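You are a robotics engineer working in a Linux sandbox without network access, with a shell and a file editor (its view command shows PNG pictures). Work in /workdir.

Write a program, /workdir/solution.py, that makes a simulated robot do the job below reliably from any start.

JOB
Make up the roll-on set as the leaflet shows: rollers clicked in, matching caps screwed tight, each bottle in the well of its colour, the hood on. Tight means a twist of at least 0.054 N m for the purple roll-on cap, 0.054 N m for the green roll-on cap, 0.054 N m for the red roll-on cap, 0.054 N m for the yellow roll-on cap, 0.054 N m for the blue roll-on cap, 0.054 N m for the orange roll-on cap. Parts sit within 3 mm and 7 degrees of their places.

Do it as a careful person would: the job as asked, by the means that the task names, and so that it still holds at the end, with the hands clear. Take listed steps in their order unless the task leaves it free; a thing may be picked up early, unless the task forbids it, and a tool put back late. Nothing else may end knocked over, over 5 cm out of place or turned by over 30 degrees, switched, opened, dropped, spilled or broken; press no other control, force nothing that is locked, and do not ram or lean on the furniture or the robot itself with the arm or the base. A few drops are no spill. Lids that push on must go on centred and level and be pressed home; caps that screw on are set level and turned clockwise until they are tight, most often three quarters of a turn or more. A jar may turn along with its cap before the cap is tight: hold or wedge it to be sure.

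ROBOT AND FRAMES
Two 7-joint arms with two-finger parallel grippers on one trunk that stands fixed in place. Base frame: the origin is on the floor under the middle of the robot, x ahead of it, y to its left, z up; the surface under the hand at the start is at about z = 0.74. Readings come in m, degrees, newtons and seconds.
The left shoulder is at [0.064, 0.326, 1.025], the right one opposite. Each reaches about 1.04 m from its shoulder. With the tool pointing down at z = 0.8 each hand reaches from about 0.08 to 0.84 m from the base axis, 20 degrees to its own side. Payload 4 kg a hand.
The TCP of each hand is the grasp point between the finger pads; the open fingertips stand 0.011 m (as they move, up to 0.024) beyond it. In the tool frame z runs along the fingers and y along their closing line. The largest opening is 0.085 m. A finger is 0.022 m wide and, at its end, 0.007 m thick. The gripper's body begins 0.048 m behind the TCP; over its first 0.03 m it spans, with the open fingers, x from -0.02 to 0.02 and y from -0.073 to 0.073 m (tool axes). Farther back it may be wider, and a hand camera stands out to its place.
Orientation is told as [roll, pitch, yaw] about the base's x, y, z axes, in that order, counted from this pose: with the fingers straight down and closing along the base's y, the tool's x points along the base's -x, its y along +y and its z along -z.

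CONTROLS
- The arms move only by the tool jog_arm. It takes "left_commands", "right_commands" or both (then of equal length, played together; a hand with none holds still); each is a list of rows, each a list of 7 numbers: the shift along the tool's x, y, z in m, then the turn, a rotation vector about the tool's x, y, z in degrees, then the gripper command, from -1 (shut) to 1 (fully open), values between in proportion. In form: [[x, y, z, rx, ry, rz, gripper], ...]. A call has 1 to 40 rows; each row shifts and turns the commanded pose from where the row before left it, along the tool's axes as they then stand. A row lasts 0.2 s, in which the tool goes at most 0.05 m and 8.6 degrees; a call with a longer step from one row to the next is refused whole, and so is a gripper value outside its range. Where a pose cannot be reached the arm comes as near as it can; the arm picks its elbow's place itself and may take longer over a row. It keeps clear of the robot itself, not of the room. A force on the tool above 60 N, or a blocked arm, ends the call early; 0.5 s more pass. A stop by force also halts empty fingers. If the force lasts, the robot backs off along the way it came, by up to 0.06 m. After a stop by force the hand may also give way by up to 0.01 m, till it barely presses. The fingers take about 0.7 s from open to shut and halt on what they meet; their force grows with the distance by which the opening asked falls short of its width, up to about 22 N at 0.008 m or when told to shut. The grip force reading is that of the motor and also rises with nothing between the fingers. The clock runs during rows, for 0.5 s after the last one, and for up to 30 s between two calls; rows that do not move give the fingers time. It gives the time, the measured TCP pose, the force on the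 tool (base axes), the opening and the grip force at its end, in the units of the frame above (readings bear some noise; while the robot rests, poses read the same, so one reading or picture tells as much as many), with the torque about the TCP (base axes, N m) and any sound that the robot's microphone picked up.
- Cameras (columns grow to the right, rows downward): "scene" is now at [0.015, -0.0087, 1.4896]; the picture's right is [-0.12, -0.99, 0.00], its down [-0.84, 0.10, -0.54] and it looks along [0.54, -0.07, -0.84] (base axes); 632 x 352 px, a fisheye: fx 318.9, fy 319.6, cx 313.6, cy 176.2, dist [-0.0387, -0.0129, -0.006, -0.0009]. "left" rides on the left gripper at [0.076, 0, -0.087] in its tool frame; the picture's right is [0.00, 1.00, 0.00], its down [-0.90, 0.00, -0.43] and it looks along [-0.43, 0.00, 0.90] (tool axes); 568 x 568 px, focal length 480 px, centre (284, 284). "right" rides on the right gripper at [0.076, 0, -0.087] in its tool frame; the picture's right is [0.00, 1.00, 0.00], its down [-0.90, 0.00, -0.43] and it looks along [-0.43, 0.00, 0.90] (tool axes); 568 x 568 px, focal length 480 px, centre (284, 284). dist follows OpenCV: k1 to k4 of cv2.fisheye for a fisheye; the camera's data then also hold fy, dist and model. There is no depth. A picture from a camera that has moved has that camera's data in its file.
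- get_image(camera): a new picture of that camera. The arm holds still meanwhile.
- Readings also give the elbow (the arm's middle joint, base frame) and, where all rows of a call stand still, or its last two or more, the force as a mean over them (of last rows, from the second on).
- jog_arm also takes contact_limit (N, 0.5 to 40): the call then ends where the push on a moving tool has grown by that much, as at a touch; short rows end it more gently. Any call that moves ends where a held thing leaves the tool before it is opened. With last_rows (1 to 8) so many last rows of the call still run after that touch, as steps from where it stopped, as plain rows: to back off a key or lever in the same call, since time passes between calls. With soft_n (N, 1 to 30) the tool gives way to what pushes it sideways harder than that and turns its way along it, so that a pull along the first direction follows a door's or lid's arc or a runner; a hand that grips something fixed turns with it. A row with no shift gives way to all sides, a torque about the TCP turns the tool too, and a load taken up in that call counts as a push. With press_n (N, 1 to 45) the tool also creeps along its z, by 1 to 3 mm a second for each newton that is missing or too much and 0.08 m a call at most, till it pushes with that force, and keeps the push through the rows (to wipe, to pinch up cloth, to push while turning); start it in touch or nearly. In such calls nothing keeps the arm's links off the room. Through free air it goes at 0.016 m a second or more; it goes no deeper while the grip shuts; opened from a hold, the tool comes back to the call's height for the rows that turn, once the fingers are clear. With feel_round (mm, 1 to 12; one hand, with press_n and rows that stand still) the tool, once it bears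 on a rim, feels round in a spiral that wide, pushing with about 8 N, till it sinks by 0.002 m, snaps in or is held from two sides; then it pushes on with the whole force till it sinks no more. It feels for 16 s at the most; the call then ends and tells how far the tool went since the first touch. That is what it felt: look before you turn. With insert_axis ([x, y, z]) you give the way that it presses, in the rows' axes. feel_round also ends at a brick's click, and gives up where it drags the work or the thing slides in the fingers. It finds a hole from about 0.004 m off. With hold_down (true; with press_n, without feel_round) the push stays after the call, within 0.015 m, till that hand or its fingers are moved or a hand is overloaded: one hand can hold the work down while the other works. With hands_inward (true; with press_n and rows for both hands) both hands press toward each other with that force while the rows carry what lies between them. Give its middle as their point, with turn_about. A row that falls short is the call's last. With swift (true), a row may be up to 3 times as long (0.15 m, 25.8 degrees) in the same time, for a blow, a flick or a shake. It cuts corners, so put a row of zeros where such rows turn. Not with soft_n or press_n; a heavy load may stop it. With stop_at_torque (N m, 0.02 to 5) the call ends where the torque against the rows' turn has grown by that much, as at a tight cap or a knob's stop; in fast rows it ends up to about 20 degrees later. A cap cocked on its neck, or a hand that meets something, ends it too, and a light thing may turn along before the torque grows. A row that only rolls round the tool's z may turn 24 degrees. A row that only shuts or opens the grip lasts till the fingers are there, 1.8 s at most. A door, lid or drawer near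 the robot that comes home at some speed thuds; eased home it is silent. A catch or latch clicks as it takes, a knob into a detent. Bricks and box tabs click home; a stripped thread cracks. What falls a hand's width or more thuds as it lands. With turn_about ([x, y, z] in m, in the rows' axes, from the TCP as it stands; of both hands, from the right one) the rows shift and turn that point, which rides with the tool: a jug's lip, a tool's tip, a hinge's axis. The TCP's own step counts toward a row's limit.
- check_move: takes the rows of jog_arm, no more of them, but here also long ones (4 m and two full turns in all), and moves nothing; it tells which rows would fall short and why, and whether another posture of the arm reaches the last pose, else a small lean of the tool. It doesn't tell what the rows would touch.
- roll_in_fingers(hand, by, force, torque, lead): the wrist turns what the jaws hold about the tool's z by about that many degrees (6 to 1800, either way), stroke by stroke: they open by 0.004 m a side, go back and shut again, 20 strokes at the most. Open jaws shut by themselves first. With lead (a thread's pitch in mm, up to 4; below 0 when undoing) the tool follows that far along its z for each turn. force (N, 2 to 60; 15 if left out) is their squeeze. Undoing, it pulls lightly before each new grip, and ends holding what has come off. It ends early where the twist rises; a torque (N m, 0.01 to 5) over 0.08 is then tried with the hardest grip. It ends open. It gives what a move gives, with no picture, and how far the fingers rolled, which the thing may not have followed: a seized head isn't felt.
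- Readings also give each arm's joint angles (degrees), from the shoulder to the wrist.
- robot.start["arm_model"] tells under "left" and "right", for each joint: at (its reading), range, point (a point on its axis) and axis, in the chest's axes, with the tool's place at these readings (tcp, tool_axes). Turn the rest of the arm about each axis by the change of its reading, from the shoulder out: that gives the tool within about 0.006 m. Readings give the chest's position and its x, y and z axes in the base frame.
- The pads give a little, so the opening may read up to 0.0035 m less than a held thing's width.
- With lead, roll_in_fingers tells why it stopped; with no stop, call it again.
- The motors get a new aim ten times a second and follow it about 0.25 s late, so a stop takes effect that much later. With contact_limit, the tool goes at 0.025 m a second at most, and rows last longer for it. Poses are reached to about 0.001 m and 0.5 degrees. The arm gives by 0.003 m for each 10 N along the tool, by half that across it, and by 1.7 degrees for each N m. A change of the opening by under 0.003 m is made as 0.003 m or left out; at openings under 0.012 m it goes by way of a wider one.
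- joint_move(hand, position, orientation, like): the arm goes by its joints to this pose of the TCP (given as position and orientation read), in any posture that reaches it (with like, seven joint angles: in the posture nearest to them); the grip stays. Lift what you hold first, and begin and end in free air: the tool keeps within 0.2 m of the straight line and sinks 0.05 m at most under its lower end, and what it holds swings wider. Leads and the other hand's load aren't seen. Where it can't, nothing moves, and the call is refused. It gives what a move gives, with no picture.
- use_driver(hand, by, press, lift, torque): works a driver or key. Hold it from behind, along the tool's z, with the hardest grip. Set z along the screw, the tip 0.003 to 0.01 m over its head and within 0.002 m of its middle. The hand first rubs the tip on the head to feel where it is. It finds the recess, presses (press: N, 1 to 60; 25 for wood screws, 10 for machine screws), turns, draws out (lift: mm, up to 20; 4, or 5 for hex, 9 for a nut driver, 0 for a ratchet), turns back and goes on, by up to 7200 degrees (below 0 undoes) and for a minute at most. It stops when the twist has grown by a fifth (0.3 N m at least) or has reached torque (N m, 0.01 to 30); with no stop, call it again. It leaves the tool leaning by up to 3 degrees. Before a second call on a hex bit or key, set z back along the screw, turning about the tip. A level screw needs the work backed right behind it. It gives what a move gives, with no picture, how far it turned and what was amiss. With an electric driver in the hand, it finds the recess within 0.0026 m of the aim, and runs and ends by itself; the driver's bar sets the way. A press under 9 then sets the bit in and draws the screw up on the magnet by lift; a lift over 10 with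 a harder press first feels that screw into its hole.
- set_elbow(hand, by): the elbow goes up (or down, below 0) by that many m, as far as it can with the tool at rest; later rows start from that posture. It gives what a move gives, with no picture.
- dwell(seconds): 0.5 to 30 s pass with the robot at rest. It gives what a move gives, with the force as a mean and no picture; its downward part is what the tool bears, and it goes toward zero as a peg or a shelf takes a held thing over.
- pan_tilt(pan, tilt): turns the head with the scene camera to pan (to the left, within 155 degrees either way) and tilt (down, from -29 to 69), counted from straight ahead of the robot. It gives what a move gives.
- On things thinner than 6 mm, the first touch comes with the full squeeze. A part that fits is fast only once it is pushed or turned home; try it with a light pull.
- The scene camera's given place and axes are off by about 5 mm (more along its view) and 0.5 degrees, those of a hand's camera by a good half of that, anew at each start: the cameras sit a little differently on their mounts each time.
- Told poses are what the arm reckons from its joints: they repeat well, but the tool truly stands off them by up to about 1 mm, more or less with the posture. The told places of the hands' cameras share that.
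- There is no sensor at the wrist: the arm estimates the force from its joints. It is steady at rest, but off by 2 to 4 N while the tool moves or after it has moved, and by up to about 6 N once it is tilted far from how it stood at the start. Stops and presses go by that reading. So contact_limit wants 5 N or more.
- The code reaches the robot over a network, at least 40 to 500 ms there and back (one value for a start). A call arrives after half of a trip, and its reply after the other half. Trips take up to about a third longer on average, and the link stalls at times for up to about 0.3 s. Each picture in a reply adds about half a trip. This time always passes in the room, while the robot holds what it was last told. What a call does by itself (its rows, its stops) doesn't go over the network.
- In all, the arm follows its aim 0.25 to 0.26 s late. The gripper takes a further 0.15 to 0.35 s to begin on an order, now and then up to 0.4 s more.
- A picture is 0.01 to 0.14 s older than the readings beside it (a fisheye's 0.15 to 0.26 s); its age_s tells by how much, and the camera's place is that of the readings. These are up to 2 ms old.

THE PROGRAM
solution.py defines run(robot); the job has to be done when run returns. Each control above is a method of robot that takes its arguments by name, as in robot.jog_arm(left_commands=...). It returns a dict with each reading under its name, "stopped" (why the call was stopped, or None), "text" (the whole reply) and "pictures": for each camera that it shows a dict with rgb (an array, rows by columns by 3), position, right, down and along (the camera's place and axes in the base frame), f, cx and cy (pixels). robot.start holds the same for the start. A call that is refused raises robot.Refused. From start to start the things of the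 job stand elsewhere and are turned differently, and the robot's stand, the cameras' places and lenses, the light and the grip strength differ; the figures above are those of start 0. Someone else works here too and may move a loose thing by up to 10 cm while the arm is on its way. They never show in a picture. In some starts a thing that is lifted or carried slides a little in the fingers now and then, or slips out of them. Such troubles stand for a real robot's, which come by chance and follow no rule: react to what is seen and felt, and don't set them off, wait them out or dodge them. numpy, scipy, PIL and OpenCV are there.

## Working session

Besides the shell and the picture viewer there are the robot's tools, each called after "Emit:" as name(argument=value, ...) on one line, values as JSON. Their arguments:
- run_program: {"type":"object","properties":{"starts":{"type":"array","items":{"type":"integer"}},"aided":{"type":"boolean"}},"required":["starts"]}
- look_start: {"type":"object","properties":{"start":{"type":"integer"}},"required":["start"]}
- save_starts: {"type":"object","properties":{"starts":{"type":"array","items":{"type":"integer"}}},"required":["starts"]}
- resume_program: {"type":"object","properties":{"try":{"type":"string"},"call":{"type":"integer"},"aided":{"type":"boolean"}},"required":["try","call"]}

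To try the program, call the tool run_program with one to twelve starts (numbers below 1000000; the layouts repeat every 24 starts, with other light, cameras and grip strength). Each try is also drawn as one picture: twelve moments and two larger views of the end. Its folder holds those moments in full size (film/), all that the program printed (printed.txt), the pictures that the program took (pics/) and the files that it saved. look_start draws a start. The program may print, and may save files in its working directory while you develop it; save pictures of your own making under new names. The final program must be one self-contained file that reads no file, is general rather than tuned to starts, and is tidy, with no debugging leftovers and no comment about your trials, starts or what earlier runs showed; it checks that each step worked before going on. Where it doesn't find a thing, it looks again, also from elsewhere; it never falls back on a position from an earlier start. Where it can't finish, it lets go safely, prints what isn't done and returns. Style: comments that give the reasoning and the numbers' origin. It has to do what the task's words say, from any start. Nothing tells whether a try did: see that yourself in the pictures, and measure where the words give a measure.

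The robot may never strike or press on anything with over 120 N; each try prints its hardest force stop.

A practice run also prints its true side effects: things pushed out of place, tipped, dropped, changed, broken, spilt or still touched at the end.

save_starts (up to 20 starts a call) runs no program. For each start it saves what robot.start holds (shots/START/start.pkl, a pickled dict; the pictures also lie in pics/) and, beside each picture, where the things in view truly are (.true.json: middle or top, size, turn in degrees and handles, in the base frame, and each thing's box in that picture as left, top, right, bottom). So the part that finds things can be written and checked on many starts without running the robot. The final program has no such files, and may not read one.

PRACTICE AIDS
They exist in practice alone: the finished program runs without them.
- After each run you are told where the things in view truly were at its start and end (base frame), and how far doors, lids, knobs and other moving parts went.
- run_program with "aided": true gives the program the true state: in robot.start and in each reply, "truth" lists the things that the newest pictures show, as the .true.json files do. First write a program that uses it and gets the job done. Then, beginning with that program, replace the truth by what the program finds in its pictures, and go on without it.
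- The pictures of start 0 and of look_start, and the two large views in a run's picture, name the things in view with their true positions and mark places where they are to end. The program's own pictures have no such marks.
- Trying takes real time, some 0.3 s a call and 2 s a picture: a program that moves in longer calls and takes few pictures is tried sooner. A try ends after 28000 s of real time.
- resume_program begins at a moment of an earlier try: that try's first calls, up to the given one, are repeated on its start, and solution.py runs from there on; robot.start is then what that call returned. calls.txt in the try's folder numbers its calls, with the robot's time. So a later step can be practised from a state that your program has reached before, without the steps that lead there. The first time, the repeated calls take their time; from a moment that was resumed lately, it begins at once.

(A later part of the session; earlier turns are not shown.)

```bash
cd /workdir && ls && ls src tools runs && wc -l src/* tools/* && cat src/00_head.py src/10_geometry.py
```

```text
pics
runs
shots
solution.py
src
start0
tools
runs:
002_start1
003_start0
004_start0
005_start0
006_start0
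007_start0
008_start0
009_start0
010_start0
011_start0
012_start0
013_start0
014_start0
015_start0
015_start1
015_start10
015_start11
015_start2
015_start3
015_start4
015_start5
015_start6
015_start7
015_start8
015_start9

src:
00_head.py
10_geometry.py
20_room.py
30_vision.py
40_arm.py

tools:
base.py
cal1.py
collect.py
dev.py
ik.py
kin.py
meas.py
mont.py
off.py
p1.py
p10.py
p11.py
p2.py
p3.py
p4.py
p5.py
p6.py
p7.py
p8.py
p9.py
vis0.py
   41 src/00_head.py
  197 src/10_geometry.py
   85 src/20_room.py
  361 src/30_vision.py
  171 src/40_arm.py
   81 tools/base.py
   49 tools/cal1.py
   10 tools/collect.py
   24 tools/dev.py
   24 tools/ik.py
   17 tools/kin.py
   27 tools/meas.py
   11 tools/mont.py
   30 tools/off.py
   19 tools/p1.py
   13 tools/p10.py
   18 tools/p11.py
   39 tools/p2.py
   28 tools/p3.py
   16 tools/p4.py
   22 tools/p5.py
    7 tools/p6.py
   10 tools/p7.py
   15 tools/p8.py
    6 tools/p9.py
   72 tools/vis0.py
 1393 total
"""Makes up the roll-on set in the leaflet's order: block, bottles, rollers, caps, hood.

Lengths are in m and angles in degrees. The sizes of the kit's parts were measured in
pictures and between the fingers; their places are always found with the hand cameras.
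"""
import itertools
import math

import cv2
import numpy as np
from scipy import ndimage
from scipy.optimize import least_squares
from scipy.spatial.transform import Rotation

TABLE = 0.74
UP = np.array([0.0, 0.0, 1.0])

# Length, width and height of the kit's three boxes. The hood's height is without its knob.
PLINTH = (0.236, 0.060, 0.014)
BLOCK = (0.216, 0.038, 0.030)
HOOD = (0.224, 0.046, 0.094)
RECESS_DEPTH = 0.007
KNOB_RADIUS, KNOB_HEIGHT = 0.009, 0.014
WELL_STEPS = (np.arange(6) - 2.5) * 0.035
WELL_RADIUS, WELL_DEPTH = 0.0115, 0.020

# Heights in the made-up set.
BLOCK_SEAT = TABLE + PLINTH[2] - RECESS_DEPTH
BLOCK_TOP = BLOCK_SEAT + BLOCK[2]
BOTTLE_SEAT = BLOCK_TOP - WELL_DEPTH
BOTTLE_HEIGHT = 0.062
NECK_TOP = BOTTLE_SEAT + BOTTLE_HEIGHT
HOOD_SEAT = TABLE + PLINTH[2]

COLOURS = ("purple", "green", "red", "yellow", "blue", "orange")


class Trouble(Exception):
    """A step did not work; the message says how."""


# ---------------------------------------------------------------- geometry

def turn(axis, degrees):
    return Rotation.from_euler(axis, degrees, degrees=True).as_matrix()


def wrap(degrees):
    return (degrees + 180) % 360 - 180


def level_way(heading):
    return np.array([math.cos(math.radians(heading)), math.sin(math.radians(heading)), 0.0])


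def heading_of(vector):
    return math.degrees(math.atan2(vector[1], vector[0]))


class Pose:
    """A place and three axes (the columns of R)."""

    def __init__(self, p, R=np.eye(3)):
        self.p = np.array(p, float)
        self.R = R

    def __matmul__(self, other):
        return Pose(self.p + self.R @ other.p, self.R @ other.R)

    def __add__(self, shift):
        return Pose(self.p + shift, self.R)

    def inverse(self):
        return Pose(-self.R.T @ self.p, self.R.T)

    def apply(self, points):
        return points @ self.R.T + self.p

    @property
    def yaw(self):
        return heading_of(self.R[:, 0])


def standing(x, y, z, yaw=0.0):
    return Pose([x, y, z], turn("z", yaw))


def lying(x, y, z, heading):
    """A round part on its side; its own z, which is up in the set, points along the heading."""
    return Pose([x, y, z], turn("z", heading) @ turn("y", 90))


def tool_axes(heading, tilt=0.0, roll=0.0):
    """Tilt 0 points down with the camera toward the heading; tilt 90 is level with the camera on top."""
    return turn("z", heading) @ turn("y", -tilt) @ np.diag([1.0, -1, -1]) @ turn("x", roll)


# The robot counts its angles from this pose of the tool.
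TOOL_ZERO = np.diag([-1.0, 1, -1])


def axes_from_angles(angles):
    return turn("xyz", angles) @ TOOL_ZERO


def angles_from_axes(R):
    """Roll, pitch and yaw; roll is worked out last, so a level tool (pitch 90) is no special case."""
    M = R @ TOOL_ZERO
    yaw = heading_of(M[:, 0])
    pitch = math.degrees(math.atan2(-M[2, 0], math.hypot(M[0, 0], M[1, 0])))
    rest = (turn("z", yaw) @ turn("y", pitch)).T @ M
    return [math.degrees(math.atan2(rest[2, 1], rest[1, 1])), pitch, yaw]


def ring(radius, height=0.0, count=32):
    a = np.linspace(0, 2 * np.pi, count, endpoint=False)
    return np.c_[radius * np.cos(a), radius * np.sin(a), np.full(count, height)]


def lathe(*profile):
    """Points on a round solid, from (height, radius) pairs in mm."""
    return np.vstack([ring(r / 1000, h / 1000) for h, r in profile])


def lattice(xs, ys, zs, pitch):
    """Points that fill a box, its corners included."""
    ticks = [np.linspace(a, b, int(math.ceil(abs(b - a) / pitch)) + 1) for a, b in (xs, ys, zs)]
    return np.array(list(itertools.product(*ticks)))


def box_points(size, pitch=1.0):
    return lattice((-size[0] / 2, size[0] / 2), (-size[1] / 2, size[1] / 2), (0, size[2]), pitch)


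class Chain:
    """An arm as shoulder, elbow and wrist. That is within a centimetre of the real one:
    enough to choose postures and to check paths."""

    def __init__(self, start, name):
        model = start["arm_model"][name]
        point, axis, tcp = np.array(model["point"]), np.array(model["axis"]), np.array(model["tcp"])
        self.shoulder = np.array(start["chest position"]) + [point[0, 0], point[0, 1], point[1, 2]]
        links = np.array([UP, point[3] - point[1], point[5] - point[3], tcp - point[5]])
        self.upper, self.fore, self.hand = np.linalg.norm(links[1:], axis=1)
        self.sign = np.ones(7)
        self.sign[::2] = np.sign((links * axis[::2]).sum(1))
        self.limit = np.array(model["range"])[:, 1]
        # 3 mm short of straight leaves the elbow bent by 10 degrees.
        self.reach = self.upper + self.fore - 0.003

    def forward(self, joints):
        """Elbows, wrists, TCPs and tool axes for rows of joint angles."""
        a = np.atleast_2d(joints) * self.sign
        first = turn("ZY", a[:, :2])
        second = first @ turn("ZY", a[:, 2:4])
        third = second @ turn("ZYZ", a[:, 4:])
        elbow = self.shoulder + self.upper * first[:, :, 2]
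        wrist = elbow + self.fore * second[:, :, 2]
        return elbow, wrist, wrist + self.hand * third[:, :, 2], third * [-1, -1, 1]

    def stretch(self, pose):
        return np.linalg.norm(pose.p - self.hand * pose.R[:, 2] - self.shoulder)

    def postures(self, pose):
        """All joint angles within range that give the pose, with the elbow above the arm's line."""
        span = self.stretch(pose)
        if not 0.27 < span < self.reach:
            return np.zeros((0, 7))
        wrist = pose.p - self.hand * pose.R[:, 2]
        line = (wrist - self.shoulder) / span
        rise = UP - line * line[2]
        rise /= np.linalg.norm(rise)
        foot = (self.upper ** 2 - self.fore ** 2 + span ** 2) / (2 * span)
        swivel = np.radians(np.arange(-60, 61, 2.0))[:, None]
        elbow = self.shoulder + foot * line + math.sqrt(self.upper ** 2 - foot ** 2) * (
            np.cos(swivel) * rise + np.sin(swivel) * np.cross(line, rise))
        upper, fore = (elbow - self.shoulder) / self.upper, (wrist - elbow) / self.fore
        hinge = np.cross(upper, fore)
        hinge /= np.linalg.norm(hinge, axis=1)[:, None]
        a1 = np.arctan2(upper[:, 1], upper[:, 0])
        across = np.c_[-np.sin(a1), np.cos(a1), 0 * a1]
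        a3 = np.arctan2((np.cross(across, hinge) * upper).sum(1), (across * hinge).sum(1))
        arm = np.c_[a1, np.arccos(upper[:, 2]), a3, np.arccos((upper * fore).sum(1))]
        M = np.stack([np.cross(hinge, fore), hinge, fore], 1) @ (pose.R * [-1, -1, 1])
        hand = np.c_[np.arctan2(M[:, 1, 2], M[:, 0, 2]), np.arccos(np.clip(M[:, 2, 2], -1, 1)),
                     np.arctan2(M[:, 2, 1], -M[:, 2, 0])]
        flipped = hand * [1, -1, 1] + [np.pi, 0, np.pi]
        joints = wrap(np.degrees(np.r_[np.c_[arm, hand], np.c_[arm, flipped]]) * self.sign)
        return joints[(abs(joints) < self.limit - 4).all(1)]

    def strain(self, joints):
        """How awkward postures are: elbow swung out, forearm twisted, joints near their ends."""
        near_end = np.maximum(0, 18 - (self.limit - abs(joints)))
        return ((joints[..., 2] / 50) ** 2 + (joints[..., 4] / 80) ** 2 + (near_end ** 2).sum(-1) / 50
                + np.maximum(0, 25 - joints[..., 3]) ** 2 / 100)

    def posture(self, pose, near=None):
        """The easiest posture for the pose, or the one nearest to given angles; None if there is none."""
        joints = self.postures(pose)
        if not len(joints):
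            return None
        cost = self.strain(joints) if near is None else ((joints - near) ** 2).sum(1)
        return joints[cost.argmin()]

    def within_reach(self, pose):
        """The pose, leaned toward the shoulder about the TCP as far as the reach asks for."""
        axis = np.cross(pose.R[:, 2], pose.p - self.shoulder)
        axis /= np.linalg.norm(axis)
        for lean in range(60):
            leaned = Pose(pose.p, Rotation.from_rotvec(axis * lean, degrees=True).as_matrix() @ pose.R)
            if self.stretch(leaned) < self.reach - 0.002:
                break
        return leaned


def tip_length(opening):
    """How far the fingertips stand beyond the TCP: they swing on 57 mm links."""
    return 0.0103 + math.sqrt(0.0571 ** 2 - (opening / 2 - 0.0049) ** 2) - 0.043


def finger_boxes(opening):
    """(x, y, z) ranges, in tool axes, of the tip, root and links of both fingers."""
    tip, half = tip_length(opening), opening / 2
    boxes = [((-0.011, 0.011), (half, half + 0.008), (tip - 0.018, tip)),
             ((-0.0125, 0.0125), (half, half + 0.014), (tip - 0.04, tip - 0.018)),
             ((-0.019, 0.019), (half, half + 0.032), (tip - 0.065, tip - 0.04)),
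             ((-0.02, 0.02), (0.0, max(0.064, half + 0.032)), (-0.09, -0.05))]
    return boxes + [(x, (-y[1], -y[0]), z) for x, y, z in boxes]


def hand_points(opening):
    """The hand from fingertips to wrist joint, with the camera's housing."""
    fingers = [lattice(*box, 0.008 if box[2][1] > -0.005 else 0.016) for box in finger_boxes(opening)]
    body = [ring(0.04 if z > -0.14 else 0.047, z, 12) for z in np.arange(-0.085, -0.35, -0.03)]
    camera = lattice((0.045, 0.095), (-0.047, 0.047), (-0.12, -0.075), 0.025)
    return np.vstack(fingers + body + [camera])
```

```bash
cd /workdir && cat src/20_room.py src/30_vision.py
```

```text
# ---------------------------------------------------------------- what stands on the table

# Round parts: radius, and the ends along their own z. A bottle's origin is its bottom,
# a roller's the shoulder that seats on the neck, a cap's its open end.
ROUND = {"bottle": (0.010, 0.0, BOTTLE_HEIGHT), "roller": (0.00665, -0.007, 0.012), "cap": (0.0098, 0.0, 0.025)}
BOXES = {"plinth": PLINTH, "block": BLOCK, "hood": HOOD}


class Thing:
    """A part of the set. A box has its origin in the middle of its bottom and x along its length."""

    def __init__(self, kind, pose, colour=None):
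        self.kind, self.pose, self.colour = kind, pose, colour
        self.fitted = False

    def __str__(self):
        return f"{self.colour} {self.kind}" if self.colour else self.kind

    @property
    def middle(self):
        low, high = ROUND[self.kind][1:] if self.kind in ROUND else (0, BOXES[self.kind][2])
        return self.pose.p + self.pose.R[:, 2] * (low + high) / 2

    @property
    def lies(self):
        return abs(self.pose.R[2, 2]) < 0.5

    def points(self):
        """Its skin, in its own axes."""
        if self.kind in BOXES:
            return box_points(BOXES[self.kind], 0.03)
        radius, low, high = ROUND[self.kind]
        return np.vstack([ring(radius, z, 8) for z in np.linspace(low, high, 4)])

    def distance(self, points):
        own = self.pose.inverse().apply(points)
        if self.kind in ROUND:
            radius, low, high = ROUND[self.kind]
            out = np.c_[np.hypot(own[:, 0], own[:, 1]) - radius, np.maximum(low - own[:, 2], own[:, 2] - high)]
        else:
            half = np.array(BOXES[self.kind]) / 2
            out = abs(own - half * UP) - half
        gap = np.linalg.norm(np.maximum(out, 0), axis=1) + np.minimum(out.max(1), 0)
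        if self.kind == "hood":
            knob = np.linalg.norm(own - UP * (HOOD[2] + KNOB_HEIGHT / 2), axis=1) - KNOB_HEIGHT * 0.8
            gap = np.minimum(gap, knob)
        return gap


# The part of the table that is searched and mapped: x range, y range.
AREA = ((0.22, 0.96), (-0.66, 0.54))
VOXEL = 0.005


class Room:
    """The set's parts, and the distance to everything else: leaflets, holders, other kits."""

    def __init__(self):
        self.things = []
        self.foreign = None

    def all(self, kind, colour=None):
        return [t for t in self.things if t.kind == kind and colour in (None, t.colour)]

    def one(self, kind, colour=None):
        return next(iter(self.all(kind, colour)), None)

    def set_heights(self, heights):
        """Takes a map of the foreign things' heights over the table, one cell a voxel."""
        filled = heights[:, :, None] > (np.arange(80) + 0.5) * VOXEL
        self.foreign = ndimage.distance_transform_edt(~filled).astype(np.float32) * VOXEL - VOXEL / 2

    def clearance(self, points, skip=()):
        """The least distance from the points to anything but the table top and the things skipped."""
        least = 0.2
        if self.foreign is not None:
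            cells = (points - [AREA[0][0], AREA[1][0], TABLE + VOXEL / 2]) / VOXEL
            least = min(least, ndimage.map_coordinates(self.foreign, cells.T, order=1, mode="nearest").min())
        low = points[points[:, 2] < TABLE + 0.2]
        for thing in self.things:
            if thing not in skip and len(low):
                least = min(least, thing.distance(low).min())
        return least


# ---------------------------------------------------------------- pictures

# Log green/red and log blue/red of each colour, less those of the table's wood.
HUES = {"purple": (-0.18, 0.72), "green": (0.83, 0.54), "red": (-0.89, -0.66), "yellow": (0.0, -1.06),
        "blue": (0.6, 1.46), "orange": (-0.44, -1.06), "white": (0.14, 0.37)}


class Camera:
    """A hand camera: its lens, its place on the hand, and how it sees the table's wood."""

    def __init__(self, mount, picture):
        self.mount = mount
        self.focal = picture["f"]
        # The told centre counts from a pixel's corner, OpenCV from its middle.
        self.centre = np.array([picture["cx"], picture["cy"]]) - 0.5
        self.size = picture["rgb"].shape[:2]
        self.wood = None

    def project(self, tool, points):
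        seen = (tool @ self.mount).inverse().apply(points)
        return seen[..., :2] / np.maximum(seen[..., 2:], 0.01) * self.focal + self.centre

    def covered(self, tool, solids, rim):
        """The pixels that convex solids cover, and a rim around them."""
        mask = np.zeros(self.size, np.uint8)
        for points in solids:
            pixels = np.clip(self.project(tool, points), -5000, 5000)
            cv2.fillConvexPoly(mask, cv2.convexHull(np.round(pixels).astype(np.int32)), 1)
        return cv2.dilate(mask, np.ones((2 * rim + 1, 2 * rim + 1), np.uint8)) > 0

    def blind(self, opening, load=None):
        """The pixels behind the fingers and what they hold. The rim of 10 covers an uncalibrated mount."""
        solids = [lattice(*box, 1.0) for box in finger_boxes(opening)]
        return self.covered(Pose([0, 0, 0]), solids + ([] if load is None else [load]), 10)


def sample(image, pixels):
    """The image's values at the pixels; NaN outside it."""
    flat = pixels.reshape(-1, 2).astype(np.float32)
    count = len(flat)
    flat = np.resize(flat, (count // 1000 + 1, 1000, 2)) if count else np.zeros((1, 1, 2), np.float32)
    values = cv2.remap(image, flat[..., 0], flat[..., 1], cv2.INTER_LINEAR,
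                       borderMode=cv2.BORDER_CONSTANT, borderValue=(np.nan,) * 4)
    return values.reshape(-1, *image.shape[2:])[:count].reshape(pixels.shape[:-1] + image.shape[2:])


def ramp(values, zero, one):
    return np.clip((values - zero) / (one - zero), 0, 1)


def mean_of(values, axis=None, empty=np.nan):
    """The mean of the values that are not NaN."""
    count = np.isfinite(values).sum(axis)
    return np.where(count > 0, np.nansum(values, axis) / np.maximum(count, 1), empty)


class View:
    """A picture as logarithms of brightness, green/red and blue/red, each less that of the table's wood.
    That takes out the light's strength and colour, and a shadow changes the first of them alone."""

    def __init__(self, rgb, camera, tool, opening, load=None):
        self.camera, self.tool = camera, tool
        smooth = cv2.GaussianBlur(rgb.astype(np.float32), (0, 0), 0.8) + 6
        log = np.log(smooth)
        self.tone = np.dstack([np.log(smooth.mean(2)), log[..., 1] - log[..., 0], log[..., 2] - log[..., 0]])
        self.tone[camera.blind(opening, load)] = np.nan
        self.cues = {}

    @property
    def eye(self):
        return (self.tool @ self.camera.mount).p

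    def project(self, points):
        return self.camera.project(self.tool, points)

    def cue(self, name):
        if name not in self.cues:
            self.cues[name] = self.work_out(name).astype(np.float32)
        return self.cues[name]

    def at(self, name, points):
        return sample(self.cue(name), self.project(points))

    def work_out(self, name):
        """An image that is about 1 on things of one kind, 0 on wood and NaN where nothing can be told."""
        bright, green, blue = np.moveaxis(self.tone - self.camera.wood, 2, 0)
        if name in HUES:
            hue = np.array(HUES[name])
            along = (green * hue[0] + blue * hue[1]) / (hue @ hue)
            aside = (green * hue[1] - blue * hue[0]) / np.linalg.norm(hue)
            like = np.clip(along, 0, 1) * np.exp(-(aside / (0.06 + 0.17 * np.hypot(green, blue))) ** 2)
            # White lies on the way from wood to blue, and differs from the black holders by brightness.
            return like * ramp(along, 2.2, 1.6) * ramp(bright, -0.5, -0.2) if name == "white" else like
        # Brightness is counted from the lighter wood nearby, since the arms cast wide, soft shadows.
        small = cv2.resize(np.nan_to_num(np.minimum(bright, 0.3)), None, fx=0.125, fy=0.125)
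        around = cv2.GaussianBlur(ndimage.percentile_filter(small, 65, 21), (0, 0), 4)
        dark = cv2.resize(around, bright.shape[::-1]) - bright
        if name == "dark":
            return dark
        if name == "solid":
            return np.maximum(ramp(np.hypot(green * 2, blue), 0.12, 0.42), ramp(dark, 0.2, 0.7))
        if name == "dark wood":
            return ramp(dark, 0.0, 0.6) * ramp(np.hypot(green * 2, blue), 0.48, 0.36)
        # The hood adds 0.12 of blue with each sheet. Paper and floor, at 0.37, hide that.
        tint = cv2.GaussianBlur(blue + green, (0, 0), 1.0)
        paper = cv2.morphologyEx((tint > 0.45).astype(np.uint8), cv2.MORPH_OPEN, np.ones((7, 7), np.uint8))
        return np.where(cv2.dilate(paper, np.ones((7, 7), np.uint8)) > 0, np.nan, np.clip(tint / 0.25, -0.3, 1.3))


def learn_wood(views):
    """The middle of the work area is mostly bare wood in any layout."""
    patch = lattice((0.36, 0.72), (-0.45, 0.3), (TABLE, TABLE), 0.006)
    for camera in {view.camera for view in views}:
        tones = np.vstack([sample(v.tone, v.project(patch)) for v in views if v.camera is camera])
        camera.wood = np.nanmedian(tones, 0)


# ---------------------------------------------------------------- outlines

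# Each shape is a list of convex solids in the thing's own axes.
SHAPES = {
    "bottle": [lathe((0, 9.3), (1, 10), (48.5, 10), (51, 8.6), (52.5, 6.7)), lathe((52, 6.5), (62, 6.5))],
    "roller": [lathe((0, 6.65), (8, 6.65), (9.5, 5.2)), lathe((-7, 3.6), (-6, 4.4), (0, 4.4))],
    "cap": [lathe((0, 9.8), (24.3, 9.8), (25, 9.1))],
    "block": [ring(WELL_RADIUS, BLOCK[2]) + [x, 0, 0] for x in WELL_STEPS],
    "plinth": [np.vstack([box_points((PLINTH[0], PLINTH[1], 0.0125)), box_points((0.234, 0.058, PLINTH[2]))])],
    "hood": [box_points(HOOD)],
}
CUES = {"bottle": "solid", "roller": "white", "block": "dark", "plinth": "dark wood", "hood": "tint"}


def outline(view, shape, pose):
    """Points on the shape's outline (own axes), every 3 pixels, and the outward normals in the picture."""
    hulls = []
    for solid in shape:
        pixels = view.project(pose.apply(solid)).astype(np.float32)
        order = cv2.convexHull(pixels, returnPoints=False, clockwise=False)[:, 0]
        hulls.append((pixels[order], solid[order]))
    points, normals = [], []
    for pixels, corners in hulls:
        sides = np.roll(pixels, -1, 0) - pixels
        lengths = np.linalg.norm(sides, axis=1) + 1e-9
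        starts = np.r_[0, np.cumsum(lengths)]
        ticks = np.arange(0, starts[-1], max(3, starts[-1] / 400))
        side = np.searchsorted(starts, ticks, "right") - 1
        share = ((ticks - starts[side]) / lengths[side])[:, None]
        normal = np.c_[sides[side, 1], -sides[side, 0]] / lengths[side, None]
        outside = pixels[side] + share * sides[side] + normal
        keep = np.ones(len(ticks), bool)
        for other, _ in hulls:
            if other is not pixels:
                edge = np.roll(other, -1, 0) - other
                facing = np.c_[edge[:, 1], -edge[:, 0]] / (np.linalg.norm(edge, axis=1)[:, None] + 1e-9)
                keep &= (outside @ facing.T - (other * facing).sum(1)).max(1) > 1
        points.append((corners[side] + share * (np.roll(corners, -1, 0) - corners)[side])[keep])
        normals.append(normal[keep])
    return np.vstack(points), np.vstack(normals)


class Sighting:
    """One shape, sought by one cue in several views. What other things cover is left out."""

    def __init__(self, views, shape, cue, others=()):
        self.shape = shape
        self.layers = []
        solids = [thing.pose.apply(thing.points()) for thing in others]
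        for view in views:
            image = view.cue(cue)
            if solids:
                image = np.where(view.camera.covered(view.tool, solids, 3), np.float32(np.nan), image)
            self.layers.append((view, image))

    def profiles(self, pose, offsets):
        for view, image in self.layers:
            points, normals = outline(view, self.shape, pose)
            pixels = view.project(pose.apply(points))
            values = sample(image, pixels[:, None] + normals[:, None] * offsets[:, None])
            seen = np.isfinite(values).all(1)
            if seen.sum() >= 8:
                yield view, points[seen], normals[seen], pixels[seen], values[seen]

    def contrast(self, pose):
        """How much stronger the cue is just inside the outline than just outside. Few points count for less."""
        steps = [values[:, 0] - values[:, 1] for *_, values in self.profiles(pose, np.array([-2.5, 2.5]))]
        return float(np.concatenate(steps).sum() / (sum(map(len, steps)) + 10)) if steps else 0.0

    def edges(self, pose, reach):
        """For each outline point, the steepest fall of the cue within reach (pixels)."""
        offsets = np.arange(-reach - 2, reach + 2.01, 0.25)
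        found = []
        for view, points, normals, pixels, values in self.profiles(pose, offsets):
            fall = -ndimage.gaussian_filter1d(values, 3, axis=1, order=1)[:, 8:-8]
            weight = np.sqrt(np.clip(fall.max(1) / max(np.percentile(fall.max(1), 70), 1e-6), 0, 1))
            found.append((view, points, normals, pixels + normals * offsets[8:-8][fall.argmax(1)][:, None], weight))
        return found

    def solve(self, place, spread, reaches=(9, 5, 3, 2)):
        """The parameters, all zero at first, for which place() puts the outline on the edges.
        Spread is how far each may be off. One more parameter takes up the edge's shift by blur."""
        spread = np.r_[spread, 0.5]
        x = np.zeros(len(spread))
        for reach in reaches:
            edges = self.edges(place((x * spread)[:-1]), reach)
            if not edges:
                break

            def misfit(trial):
                pose = place((trial * spread)[:-1])
                return np.concatenate([trial] + [
                    (((view.project(pose.apply(points)) - targets) * normals).sum(1) + trial[-1] * spread[-1]) * weight
                    for view, points, normals, targets, weight in edges])

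            x = least_squares(misfit, x, loss="cauchy", f_scale=max(0.7, reach / 4), max_nfev=12).x
        return (x * spread)[:-1]

    def refine(self, pose, rise=0.0, reaches=(9, 5, 3, 2)):
        """The pose, shifted and turned on the table to fit; its height may change by about rise."""
        def place(x):
            return Pose(pose.p + x[:3], turn("z", x[3]) @ pose.R)

        return place(self.solve(place, [0.005, 0.005, rise, 10.0], reaches))


# ---------------------------------------------------------------- finding things

class Map:
    """A grid over a part of the table, on which the views are laid together."""

    def __init__(self, area, cell):
        self.cell = cell
        self.xs, self.ys = (np.arange(low, high, cell) for low, high in area)
        self.points = np.stack(np.meshgrid(self.xs, self.ys, [0.0], indexing="ij"), -1)[:, :, 0]

    def layers(self, views, cue, height):
        return np.array([view.at(cue, self.points + UP * height) for view in views])

    def offsets(self, radius):
        ticks = np.arange(-round(radius / self.cell), round(radius / self.cell) + 1) * self.cell
        return np.meshgrid(ticks, ticks, indexing="ij")

    @staticmethod
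    def stand_out(image, inner, outer):
        """The mean under one template less that under another, where enough of both is seen."""
        means = []
        for template in (inner, outer):
            kernel = template.astype(np.float32) / template.sum()
            seen = cv2.filter2D(np.isfinite(image).astype(np.float32), -1, kernel, borderType=cv2.BORDER_CONSTANT)
            total = cv2.filter2D(np.nan_to_num(image).astype(np.float32), -1, kernel, borderType=cv2.BORDER_CONSTANT)
            means.append(np.where(seen > (0.6 if template is inner else 0.25), total / np.maximum(seen, 0.1), np.nan))
        return means[0] - means[1]

    def peaks(self, score, apart, least, count):
        score = np.nan_to_num(score)
        tops = np.argwhere((score == ndimage.maximum_filter(score, round(2 * apart / self.cell))) & (score > least))
        return sorted(map(tuple, tops), key=lambda cell: -score[cell])[:count]

    def spots(self, views, cue, height, radius, gap, count):
        """Places where the cue fills a disc but not the ring at the gap's distance around it."""
        away = np.hypot(*self.offsets(gap + 0.004))
        disc, rim = away <= radius, (away >= gap) & (away <= gap + 0.004)
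        score = mean_of(np.array([self.stand_out(layer, disc, rim) for layer in self.layers(views, cue, height)]), 0)
        return [self.points[cell] for cell in self.peaks(score, 0.012, 0.15, count)]


def facing(views, point, count=3):
    """The views that show a point, the nearest first."""
    seen = [view for view in views if np.isfinite(sample(view.tone, view.project(point + ring(0.012, 0, 6)))).all()]
    return sorted(seen, key=lambda view: np.linalg.norm(view.eye - point))[:count]


def find_box(views, kind, area, others=()):
    """The best match for the plinth, the block or the hood, and its contrast."""
    length, width, height = BOXES[kind]
    grid = Map(area, 0.003)
    # The hood is sought by its footprint, which every view shows tinted; the others by their tops.
    layers = grid.layers(views, CUES[kind], TABLE + (0 if kind == "hood" else height))
    image = np.fmin.reduce(layers) if kind == "hood" else mean_of(layers, 0)
    dx, dy = grid.offsets(length / 2 + 0.02)
    yaws, scores = np.arange(-180, 0, 4.0), []
    for yaw in yaws:
        c, s, _ = level_way(yaw)
        u, v = abs(dx * c + dy * s), abs(dy * c - dx * s)
        inner = (u < length / 2) & (v < width / 2)
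        outer = (u < length / 2 + 0.012) & (v < width / 2 + 0.012) & ~inner
        if kind == "block":
            to_well = np.hypot(abs(u[..., None] - WELL_STEPS[3:]).min(-1), v)
            inner, outer = to_well < WELL_RADIUS - 0.002, inner & (to_well > WELL_RADIUS + 0.001)
        scores.append(np.nan_to_num(grid.stand_out(image, inner, outer)))
    scores = np.array(scores)
    best, most = None, 0.0
    for cell in grid.peaks(scores.max(0), 0.02, 0.05, 4):
        sighting = Sighting(facing(views, grid.points[cell] + UP * TABLE, 5), SHAPES[kind], CUES[kind], others)
        pose = standing(*grid.points[cell][:2], TABLE, yaws[scores[(slice(None),) + cell].argmax()])
        pose = sighting.refine(pose, reaches=(16, 12, 8, 5, 3, 2))
        contrast = sighting.contrast(pose)
        if contrast > most:
            best, most = Thing(kind, pose), contrast
    return best, most


def resting_poses(kind, point):
    """The ways in which a round part can rest on the table with its middle over a point."""
    radius, low, high = ROUND[kind]
    middle = (low + high) / 2
    poses = [lying(*(point - level_way(h) * middle)[:2], TABLE + radius, h) for h in range(0, 360, 20)]
    return poses + [standing(*point[:2], TABLE - low), Pose(point + UP * (TABLE + high), turn("x", 180))]


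def label_colours(views, bottle):
    """How much of each colour the views show on a bottle's two coloured bands."""
    votes = np.zeros(len(COLOURS))
    for view in views:
        for height in (0.008, 0.011, 0.014, 0.038, 0.041, 0.044):
            normals = ring(1.0, 0, 24) @ bottle.pose.R.T
            points = bottle.pose.p + bottle.pose.R[:, 2] * height + normals * ROUND["bottle"][0]
            sight = view.eye - points
            frontal = np.maximum(0, (sight * normals).sum(1) / np.linalg.norm(sight, axis=1) - 0.2)
            votes += [np.nansum(view.at(colour, points) * frontal) for colour in COLOURS]
    return votes / max(votes.sum(), 0.5)


def open_end_lead(views, cap):
    """Above zero if the cap's pose has its ends right: the views look into the open one, which is darker."""
    darkness = []
    for height, outward in ((0.0, -1), (ROUND["cap"][2], 1)):
        total = weight = 0.0
        for view in views:
            centre = cap.pose.p + cap.pose.R[:, 2] * height
            sight = view.eye - centre
            frontal = outward * sight @ cap.pose.R[:, 2] / np.linalg.norm(sight) - 0.15
            face = view.at("dark", cap.pose.apply(np.vstack([ring(0.002, height), ring(0.005, height)])))
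            whole = view.at("dark", cap.middle + ring(0.004, 0.008))
            if frontal > 0 and np.isfinite(face).all() and np.isfinite(whole).all():
                total += frontal * (face.mean() - whole.mean())
                weight += frontal
        darkness.append((total / max(weight, 1e-6), weight))
    return darkness


def find_round(views, kind, colour, area, others, count):
    """Bottles, rollers or one colour's cap: (thing, contrast) pairs, the clearest first."""
    grid = Map(area, 0.0015)
    cue = colour if kind == "cap" else CUES[kind]
    radius, low, high = ROUND[kind]
    if kind == "bottle":
        spots = grid.spots(views, "solid", TABLE + 0.05, 0.007, 0.018, count + 8)
    else:
        spots = grid.spots(views, cue, TABLE + radius, radius * 0.75, (high - low) * 0.7, count + 4)
    found = []
    for point in spots:
        if any(thing.kind != "hood" and thing.distance(point[None] + UP * (TABLE + 0.007))[0] < 0 for thing in others):
            continue
        sighting = Sighting(facing(views, point + UP * (TABLE + radius)), SHAPES[kind], cue,
                            [thing for thing in others if thing.kind in ROUND])
        poses = [standing(*point[:2], TABLE)] if kind == "bottle" else resting_poses(kind, point)
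        poses = sorted(poses, key=sighting.contrast)[-6:]
        pose = max((sighting.refine(pose, reaches=(6, 3, 2)) for pose in poses), key=sighting.contrast)
        found.append((Thing(kind, pose, colour), sighting.contrast(pose)))
    return sorted(found, key=lambda pair: -pair[1])
```

```bash
cd /workdir && cat src/40_arm.py tools/dev.py tools/collect.py tools/off.py /tmp/t1.py
```

```text
# ---------------------------------------------------------------- the arms

FULL_OPENING = 0.085
# Room that a travelling hand leaves around itself: the arm's simple model is off by up to 16 mm.
TRAVEL_ROOM = 0.025


class Dropped(Trouble):
    """The thing in the fingers has left them."""


class Link:
    """The robot, and its latest readings."""

    def __init__(self, robot):
        self.robot = robot
        self.readings = robot.start

    def call(self, control, **arguments):
        try:
            reply = getattr(self.robot, control)(**arguments)
        except self.robot.Refused as refusal:
            raise Trouble(f"{control} was refused: {refusal}")
        if "left_position" in reply:
            self.readings = reply
        return reply


class Arm:
    def __init__(self, link, room, name):
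        self.link, self.room, self.name = link, room, name
        self.side = 1 if name == "left" else -1
        self.chain = Chain(link.robot.start, name)
        self.order = self.width
        self.load = None
        self.grasp = None
        self.held_width = 0.0
        picture = link.robot.start["pictures"][name]
        told = Pose(picture["position"], np.array([picture["right"], picture["down"], picture["along"]]).T)
        mount = self.pose.inverse() @ told
        self.camera = Camera(Pose(mount.p, Rotation.from_matrix(mount.R).as_matrix()), picture)

    def reading(self, name):
        return np.array(self.link.readings[f"{self.name}_{name}"], float)

    @property
    def pose(self):
        return Pose(self.reading("position"), axes_from_angles(self.reading("orientation")))

    @property
    def joints(self):
        return self.reading("joint angles")

    @property
    def width(self):
        return float(self.reading("width"))

    def look(self):
        picture = self.link.call("get_image", camera=self.name)["pictures"][self.name]
        load = self.grasp.apply(self.load.points()) if self.load and self.load.kind != "hood" else None
        return View(picture["rgb"], self.camera, self.pose, self.width, load)

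    def run_rows(self, rows, **options):
        grip = min(1.0, 2 * self.order / FULL_OPENING - 1)
        rows = [[float(v) for v in row] + [grip] for row in rows]
        for first in range(0, len(rows), 40):
            reply = self.link.call("jog_arm", **{self.name + "_commands": rows[first:first + 40]}, **options)
            self.check_load()
            if reply["stopped"]:
                break
        return reply

    def check_load(self):
        if self.load and self.width < self.held_width - 0.004:
            thing, self.load = self.load, None
            thing.pose = self.pose @ self.grasp
            raise Dropped(f"the {thing} slipped out of the fingers")

    def open(self, width):
        self.load = None
        self.order = width
        self.run_rows([[0] * 6])

    def shut(self):
        self.order = 0.0
        self.run_rows([[0] * 6])

    def jog(self, goal, step=0.03, **options):
        """A straight move. It is counted from the measured pose, so each one takes out the last one's error.
        The row at rest on its end makes the readings fit a picture taken after it."""
        here = self.pose
        shift = here.R.T @ (goal.p - here.p)
        spin = Rotation.from_matrix(here.R.T @ goal.R).as_rotvec(degrees=True)
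        count = max(1, math.ceil(max(np.linalg.norm(shift) / step, np.linalg.norm(spin) / 6)))
        rows = [[*Rotation.from_rotvec(-spin * i / count, degrees=True).apply(shift / count), *spin / count]
                for i in range(count)]
        return self.run_rows(rows + [[0] * 6], **options)

    def shift(self, by, **options):
        return self.jog(self.pose + by, **options)

    def creep(self, goal, way=-UP):
        """Arrives within about 0.4 mm: the joints stick by 1 mm, but alike in short steps along one way."""
        for short in (0.004, 0.002, 0.0):
            self.jog(goal + -short * way)

    def skin(self):
        points = hand_points(self.width)
        return np.vstack([points, self.grasp.apply(self.load.points())]) if self.load else points

    def leg_is_clear(self, first, last, skin):
        """Whether turning all joints evenly from one posture to another keeps clear and near the straight line."""
        share = np.linspace(0, 1, int(abs(last - first).max() / 3) + 2)[:, None]
        elbow, wrist, tcp, axes = self.chain.forward(first + share * (last - first))
        off_line = tcp - (tcp[0] + share * (tcp[-1] - tcp[0]))
        if np.linalg.norm(off_line, axis=1).max() > 0.12 or tcp[:, 2].min() < min(tcp[0, 2], tcp[-1, 2]) - 0.03:
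            return False
        points = (skin @ axes.transpose(0, 2, 1) + tcp[:, None]).reshape(-1, 3)
        return min(points[:, 2].min() - TABLE, self.room.clearance(points, [self.load])) > TRAVEL_ROOM

    def route(self, start, goal, height):
        """Poses and postures from above the start to above the goal, or None if the way is not clear."""
        ends = [self.chain.within_reach(pose + UP * max(0, height - pose.p[2])) for pose in (start, goal)]
        easy = self.chain.posture(goal)
        first, last = self.chain.posture(ends[0], self.joints), self.chain.posture(ends[1], easy)
        if first is None or last is None:
            return None
        skin = self.skin()
        for count in (1, 2, 3, 5):
            stations = [(ends[0], first)]
            for share in np.arange(1, count + 1) / count:
                pose, joints = ends[1], last
                if share < 1:
                    # Turn as the joints would, but keep the TCP on the straight line.
                    between = first + share * (last - first)
                    pose = self.chain.within_reach(
                        Pose(ends[0].p + share * (ends[1].p - ends[0].p), self.chain.forward(between)[3][0]))
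                    joints = self.chain.posture(pose, between)
                if joints is None or not self.leg_is_clear(stations[-1][1], joints, skin):
                    break
                stations.append((pose, joints))
            else:
                return stations
        return None

    def travel(self, goal):
        """Up, across and down. As low as is clear, so that a part which slips has not far to fall."""
        start = self.pose
        for height in TABLE + np.array([0.08, 0.11, 0.14, 0.17, 0.2, 0.24, 0.28, 0.34]):
            stations = self.route(start, goal, height)
            if stations:
                break
        else:
            raise Trouble(f"no clear way for the {self.name} hand")
        if height > start.p[2] + 0.002:
            self.jog(stations[0][0])
        for pose, joints in stations[1:]:
            self.link.call("joint_move", hand=self.name, position=[float(v) for v in pose.p],
                           orientation=angles_from_axes(pose.R), like=[float(v) for v in joints])
            self.check_load()
        self.jog(goal)
        if np.linalg.norm(self.pose.p - goal.p) > 0.008:
            raise Trouble(f"the {self.name} hand did not arrive")

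    def park(self):
        """High up on its own side, out of the other arm's way and out of its pictures."""
        rest = Pose([0.33, self.side * 0.47, TABLE + 0.3], tool_axes(self.side * 20, 15))
        if np.linalg.norm(self.pose.p - rest.p) > 0.02:
            self.travel(rest)




# ======================= development wrapper (never part of the final file)
import pickle as _pk, time as _tm, traceback as _tb
_run = run
class _Rec:
    def __init__(s, robot):
        s._r = robot; s.Refused = robot.Refused; s.start = robot.start; s.n = 0; s.log = open('log.pkl', 'wb'); s.truth = {}
        _pk.dump(('start', {}, robot.start), s.log)
    def __getattr__(s, name):
        def f(**k):
            s.n += 1
            try: r = getattr(s._r, name)(**k)
            except s.Refused as e:
                _pk.dump((name, k, str(e)), s.log); raise
            _pk.dump((name, k, r), s.log); s.log.flush()
            if r.get('stopped') or 'heard' in r['text']: print('   [%d %s t=%s] %s %s' % (s.n, name, r.get('t'), (r.get('stopped') or '')[:110], [l for l in r['text'].split('\n') if 'heard' in l]))
            return r
        return f
def run(robot):
    global REC
    REC = _Rec(robot)
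    try: _run(REC)
    except Exception: print(_tb.format_exc())
def run(robot):
    link=Link(robot); room=Room(); arms={n:Arm(link,room,n) for n in ('left','right')}
    for a in arms.values(): a.park()
    for a in arms.values():
        ys=[0.38,0.24,0.10] if a.side>0 else [-0.04,-0.18,-0.32,-0.46]
        spots=[(0.42,y) for y in ys]+[(0.66,y) for y in ys[::-1]]
        if a.side<0: spots=[(0.42,y) for y in ys[::-1]]+[(0.66,y) for y in ys]
        for x,y in spots:
            R=tool_axes(0,25.5 if x<0.5 else 29); a.travel(Pose(np.array([x,y,TABLE+0.37])-R@a.camera.mount.p,R)); a.look()
        a.park()
import pickle,glob,sys,time,os
for _f in sorted(glob.glob('/workdir/src/*.py')): exec(compile(open(_f).read(),_f,'exec'))
np.set_printoptions(precision=4,suppress=True,linewidth=190)
def readlog(d):
    out=[]
    with open(f'/workdir/runs/{d}/log.pkl','rb') as f:
        while True:
            try: out.append(pickle.load(f))
            except (EOFError,pickle.UnpicklingError): return out
class FakeRobot:
    class Refused(Exception): pass
    def __init__(s,start): s.start=start
def truth_list(r):
    T=(r.get('truth') if isinstance(r,dict) else None) or []
    return T['things'] if isinstance(T,dict) else T
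def load(d):
    L=readlog(d); link=Link(FakeRobot(L[0][2])); room=Room(); arms={n:Arm(link,room,n) for n in ('left','right')}
    views=[]; truth={}
    for i,(name,k,r) in enumerate(L):
        if isinstance(r,str): continue
        if 'left_position' in r: link.readings=r
        for t in truth_list(r): truth[(t['name'],)+(tuple(t['centre']) if 'insert' in t['name'] else ())]=t
        if name=='get_image' and k['camera']!='scene':
            a=arms[k['camera']]; v=View(r['pictures'][a.name]['rgb'],a.camera,a.pose,a.width); v.arm=a.name; v.n=i; v.truth=truth_list(r); v.width=a.width; views.append(v)
    return views,list(truth.values()),arms
def sheet(ims,cols,name='/tmp/m.png',scale=1.0):
    ims=[cv2.resize(i,None,fx=scale,fy=scale,interpolation=cv2.INTER_AREA if scale<1 else cv2.INTER_CUBIC) for i in ims]
    ims=[np.dstack([i]*3) if i.ndim==2 else i for i in ims]
    ims+=[0*ims[0]]*(-len(ims)%cols)
    cv2.imwrite(name,np.vstack([np.hstack(ims[i:i+cols]) for i in range(0,len(ims),cols)]).astype(np.uint8)[:,:,::-1])
exec(open('/workdir/tools/off.py').read())
def near(T,key,p):
    c=[t for t in T if key in t['name']]
    if not c: return 'none'
    t=min(c,key=lambda t:np.linalg.norm(np.array(t['centre'][:2])-p[:2])); return '%.1f'%(1000*np.linalg.norm(np.array(t['centre'][:2])-p[:2]))
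for d in sys.argv[1:]:
    t0=time.time(); V,T,A=load(d); learn_wood(V); things=[]; print(d)
    for kind in ('block','plinth','hood'):
        b,c=find_box(V,kind,AREA); things.append(b)
        ty=[t['yaw'] for t in T if kind in t['name']]
        print('  ',kind,near(T,kind,b.pose.p),'yaw %.1f'%((b.pose.yaw-ty[0]+90)%180-90 if ty else 99),'c %.2f'%c,end=';')
    print('%.1fs'%(time.time()-t0))
    for col in COLOURS:
        F=find_round(V,'cap',col,AREA,things,1)
        print('  ',col,[(near(T,col+' roll-on cap',t.middle),round(c,2),t.lies) for t,c in F[:2]],np.round(open_end_lead(facing(V,F[0][0].middle,9),F[0][0]),2).ravel()); things.append(F[0][0])
    F=find_round(V,'bottle',None,AREA,things,6)
    print('   bottles',' '.join('%s:%s/%.2f/%.2f'%(col:=COLOURS[(l:=label_colours(V,t)).argmax()],near([t for t in T if col in t['name']],'bottle',t.middle),c,l.max()) for t,c in F[:8])); things+=[t for t,c in F[:6]]
    F=find_round(V,'roller',None,AREA,things,6)
    print('   rollers',' '.join('%s/%.2f%s'%(near(T,'insert',t.middle),c,'' if t.lies else 'U') for t,c in F[:8]),'%.1fs'%(time.time()-t0))
```

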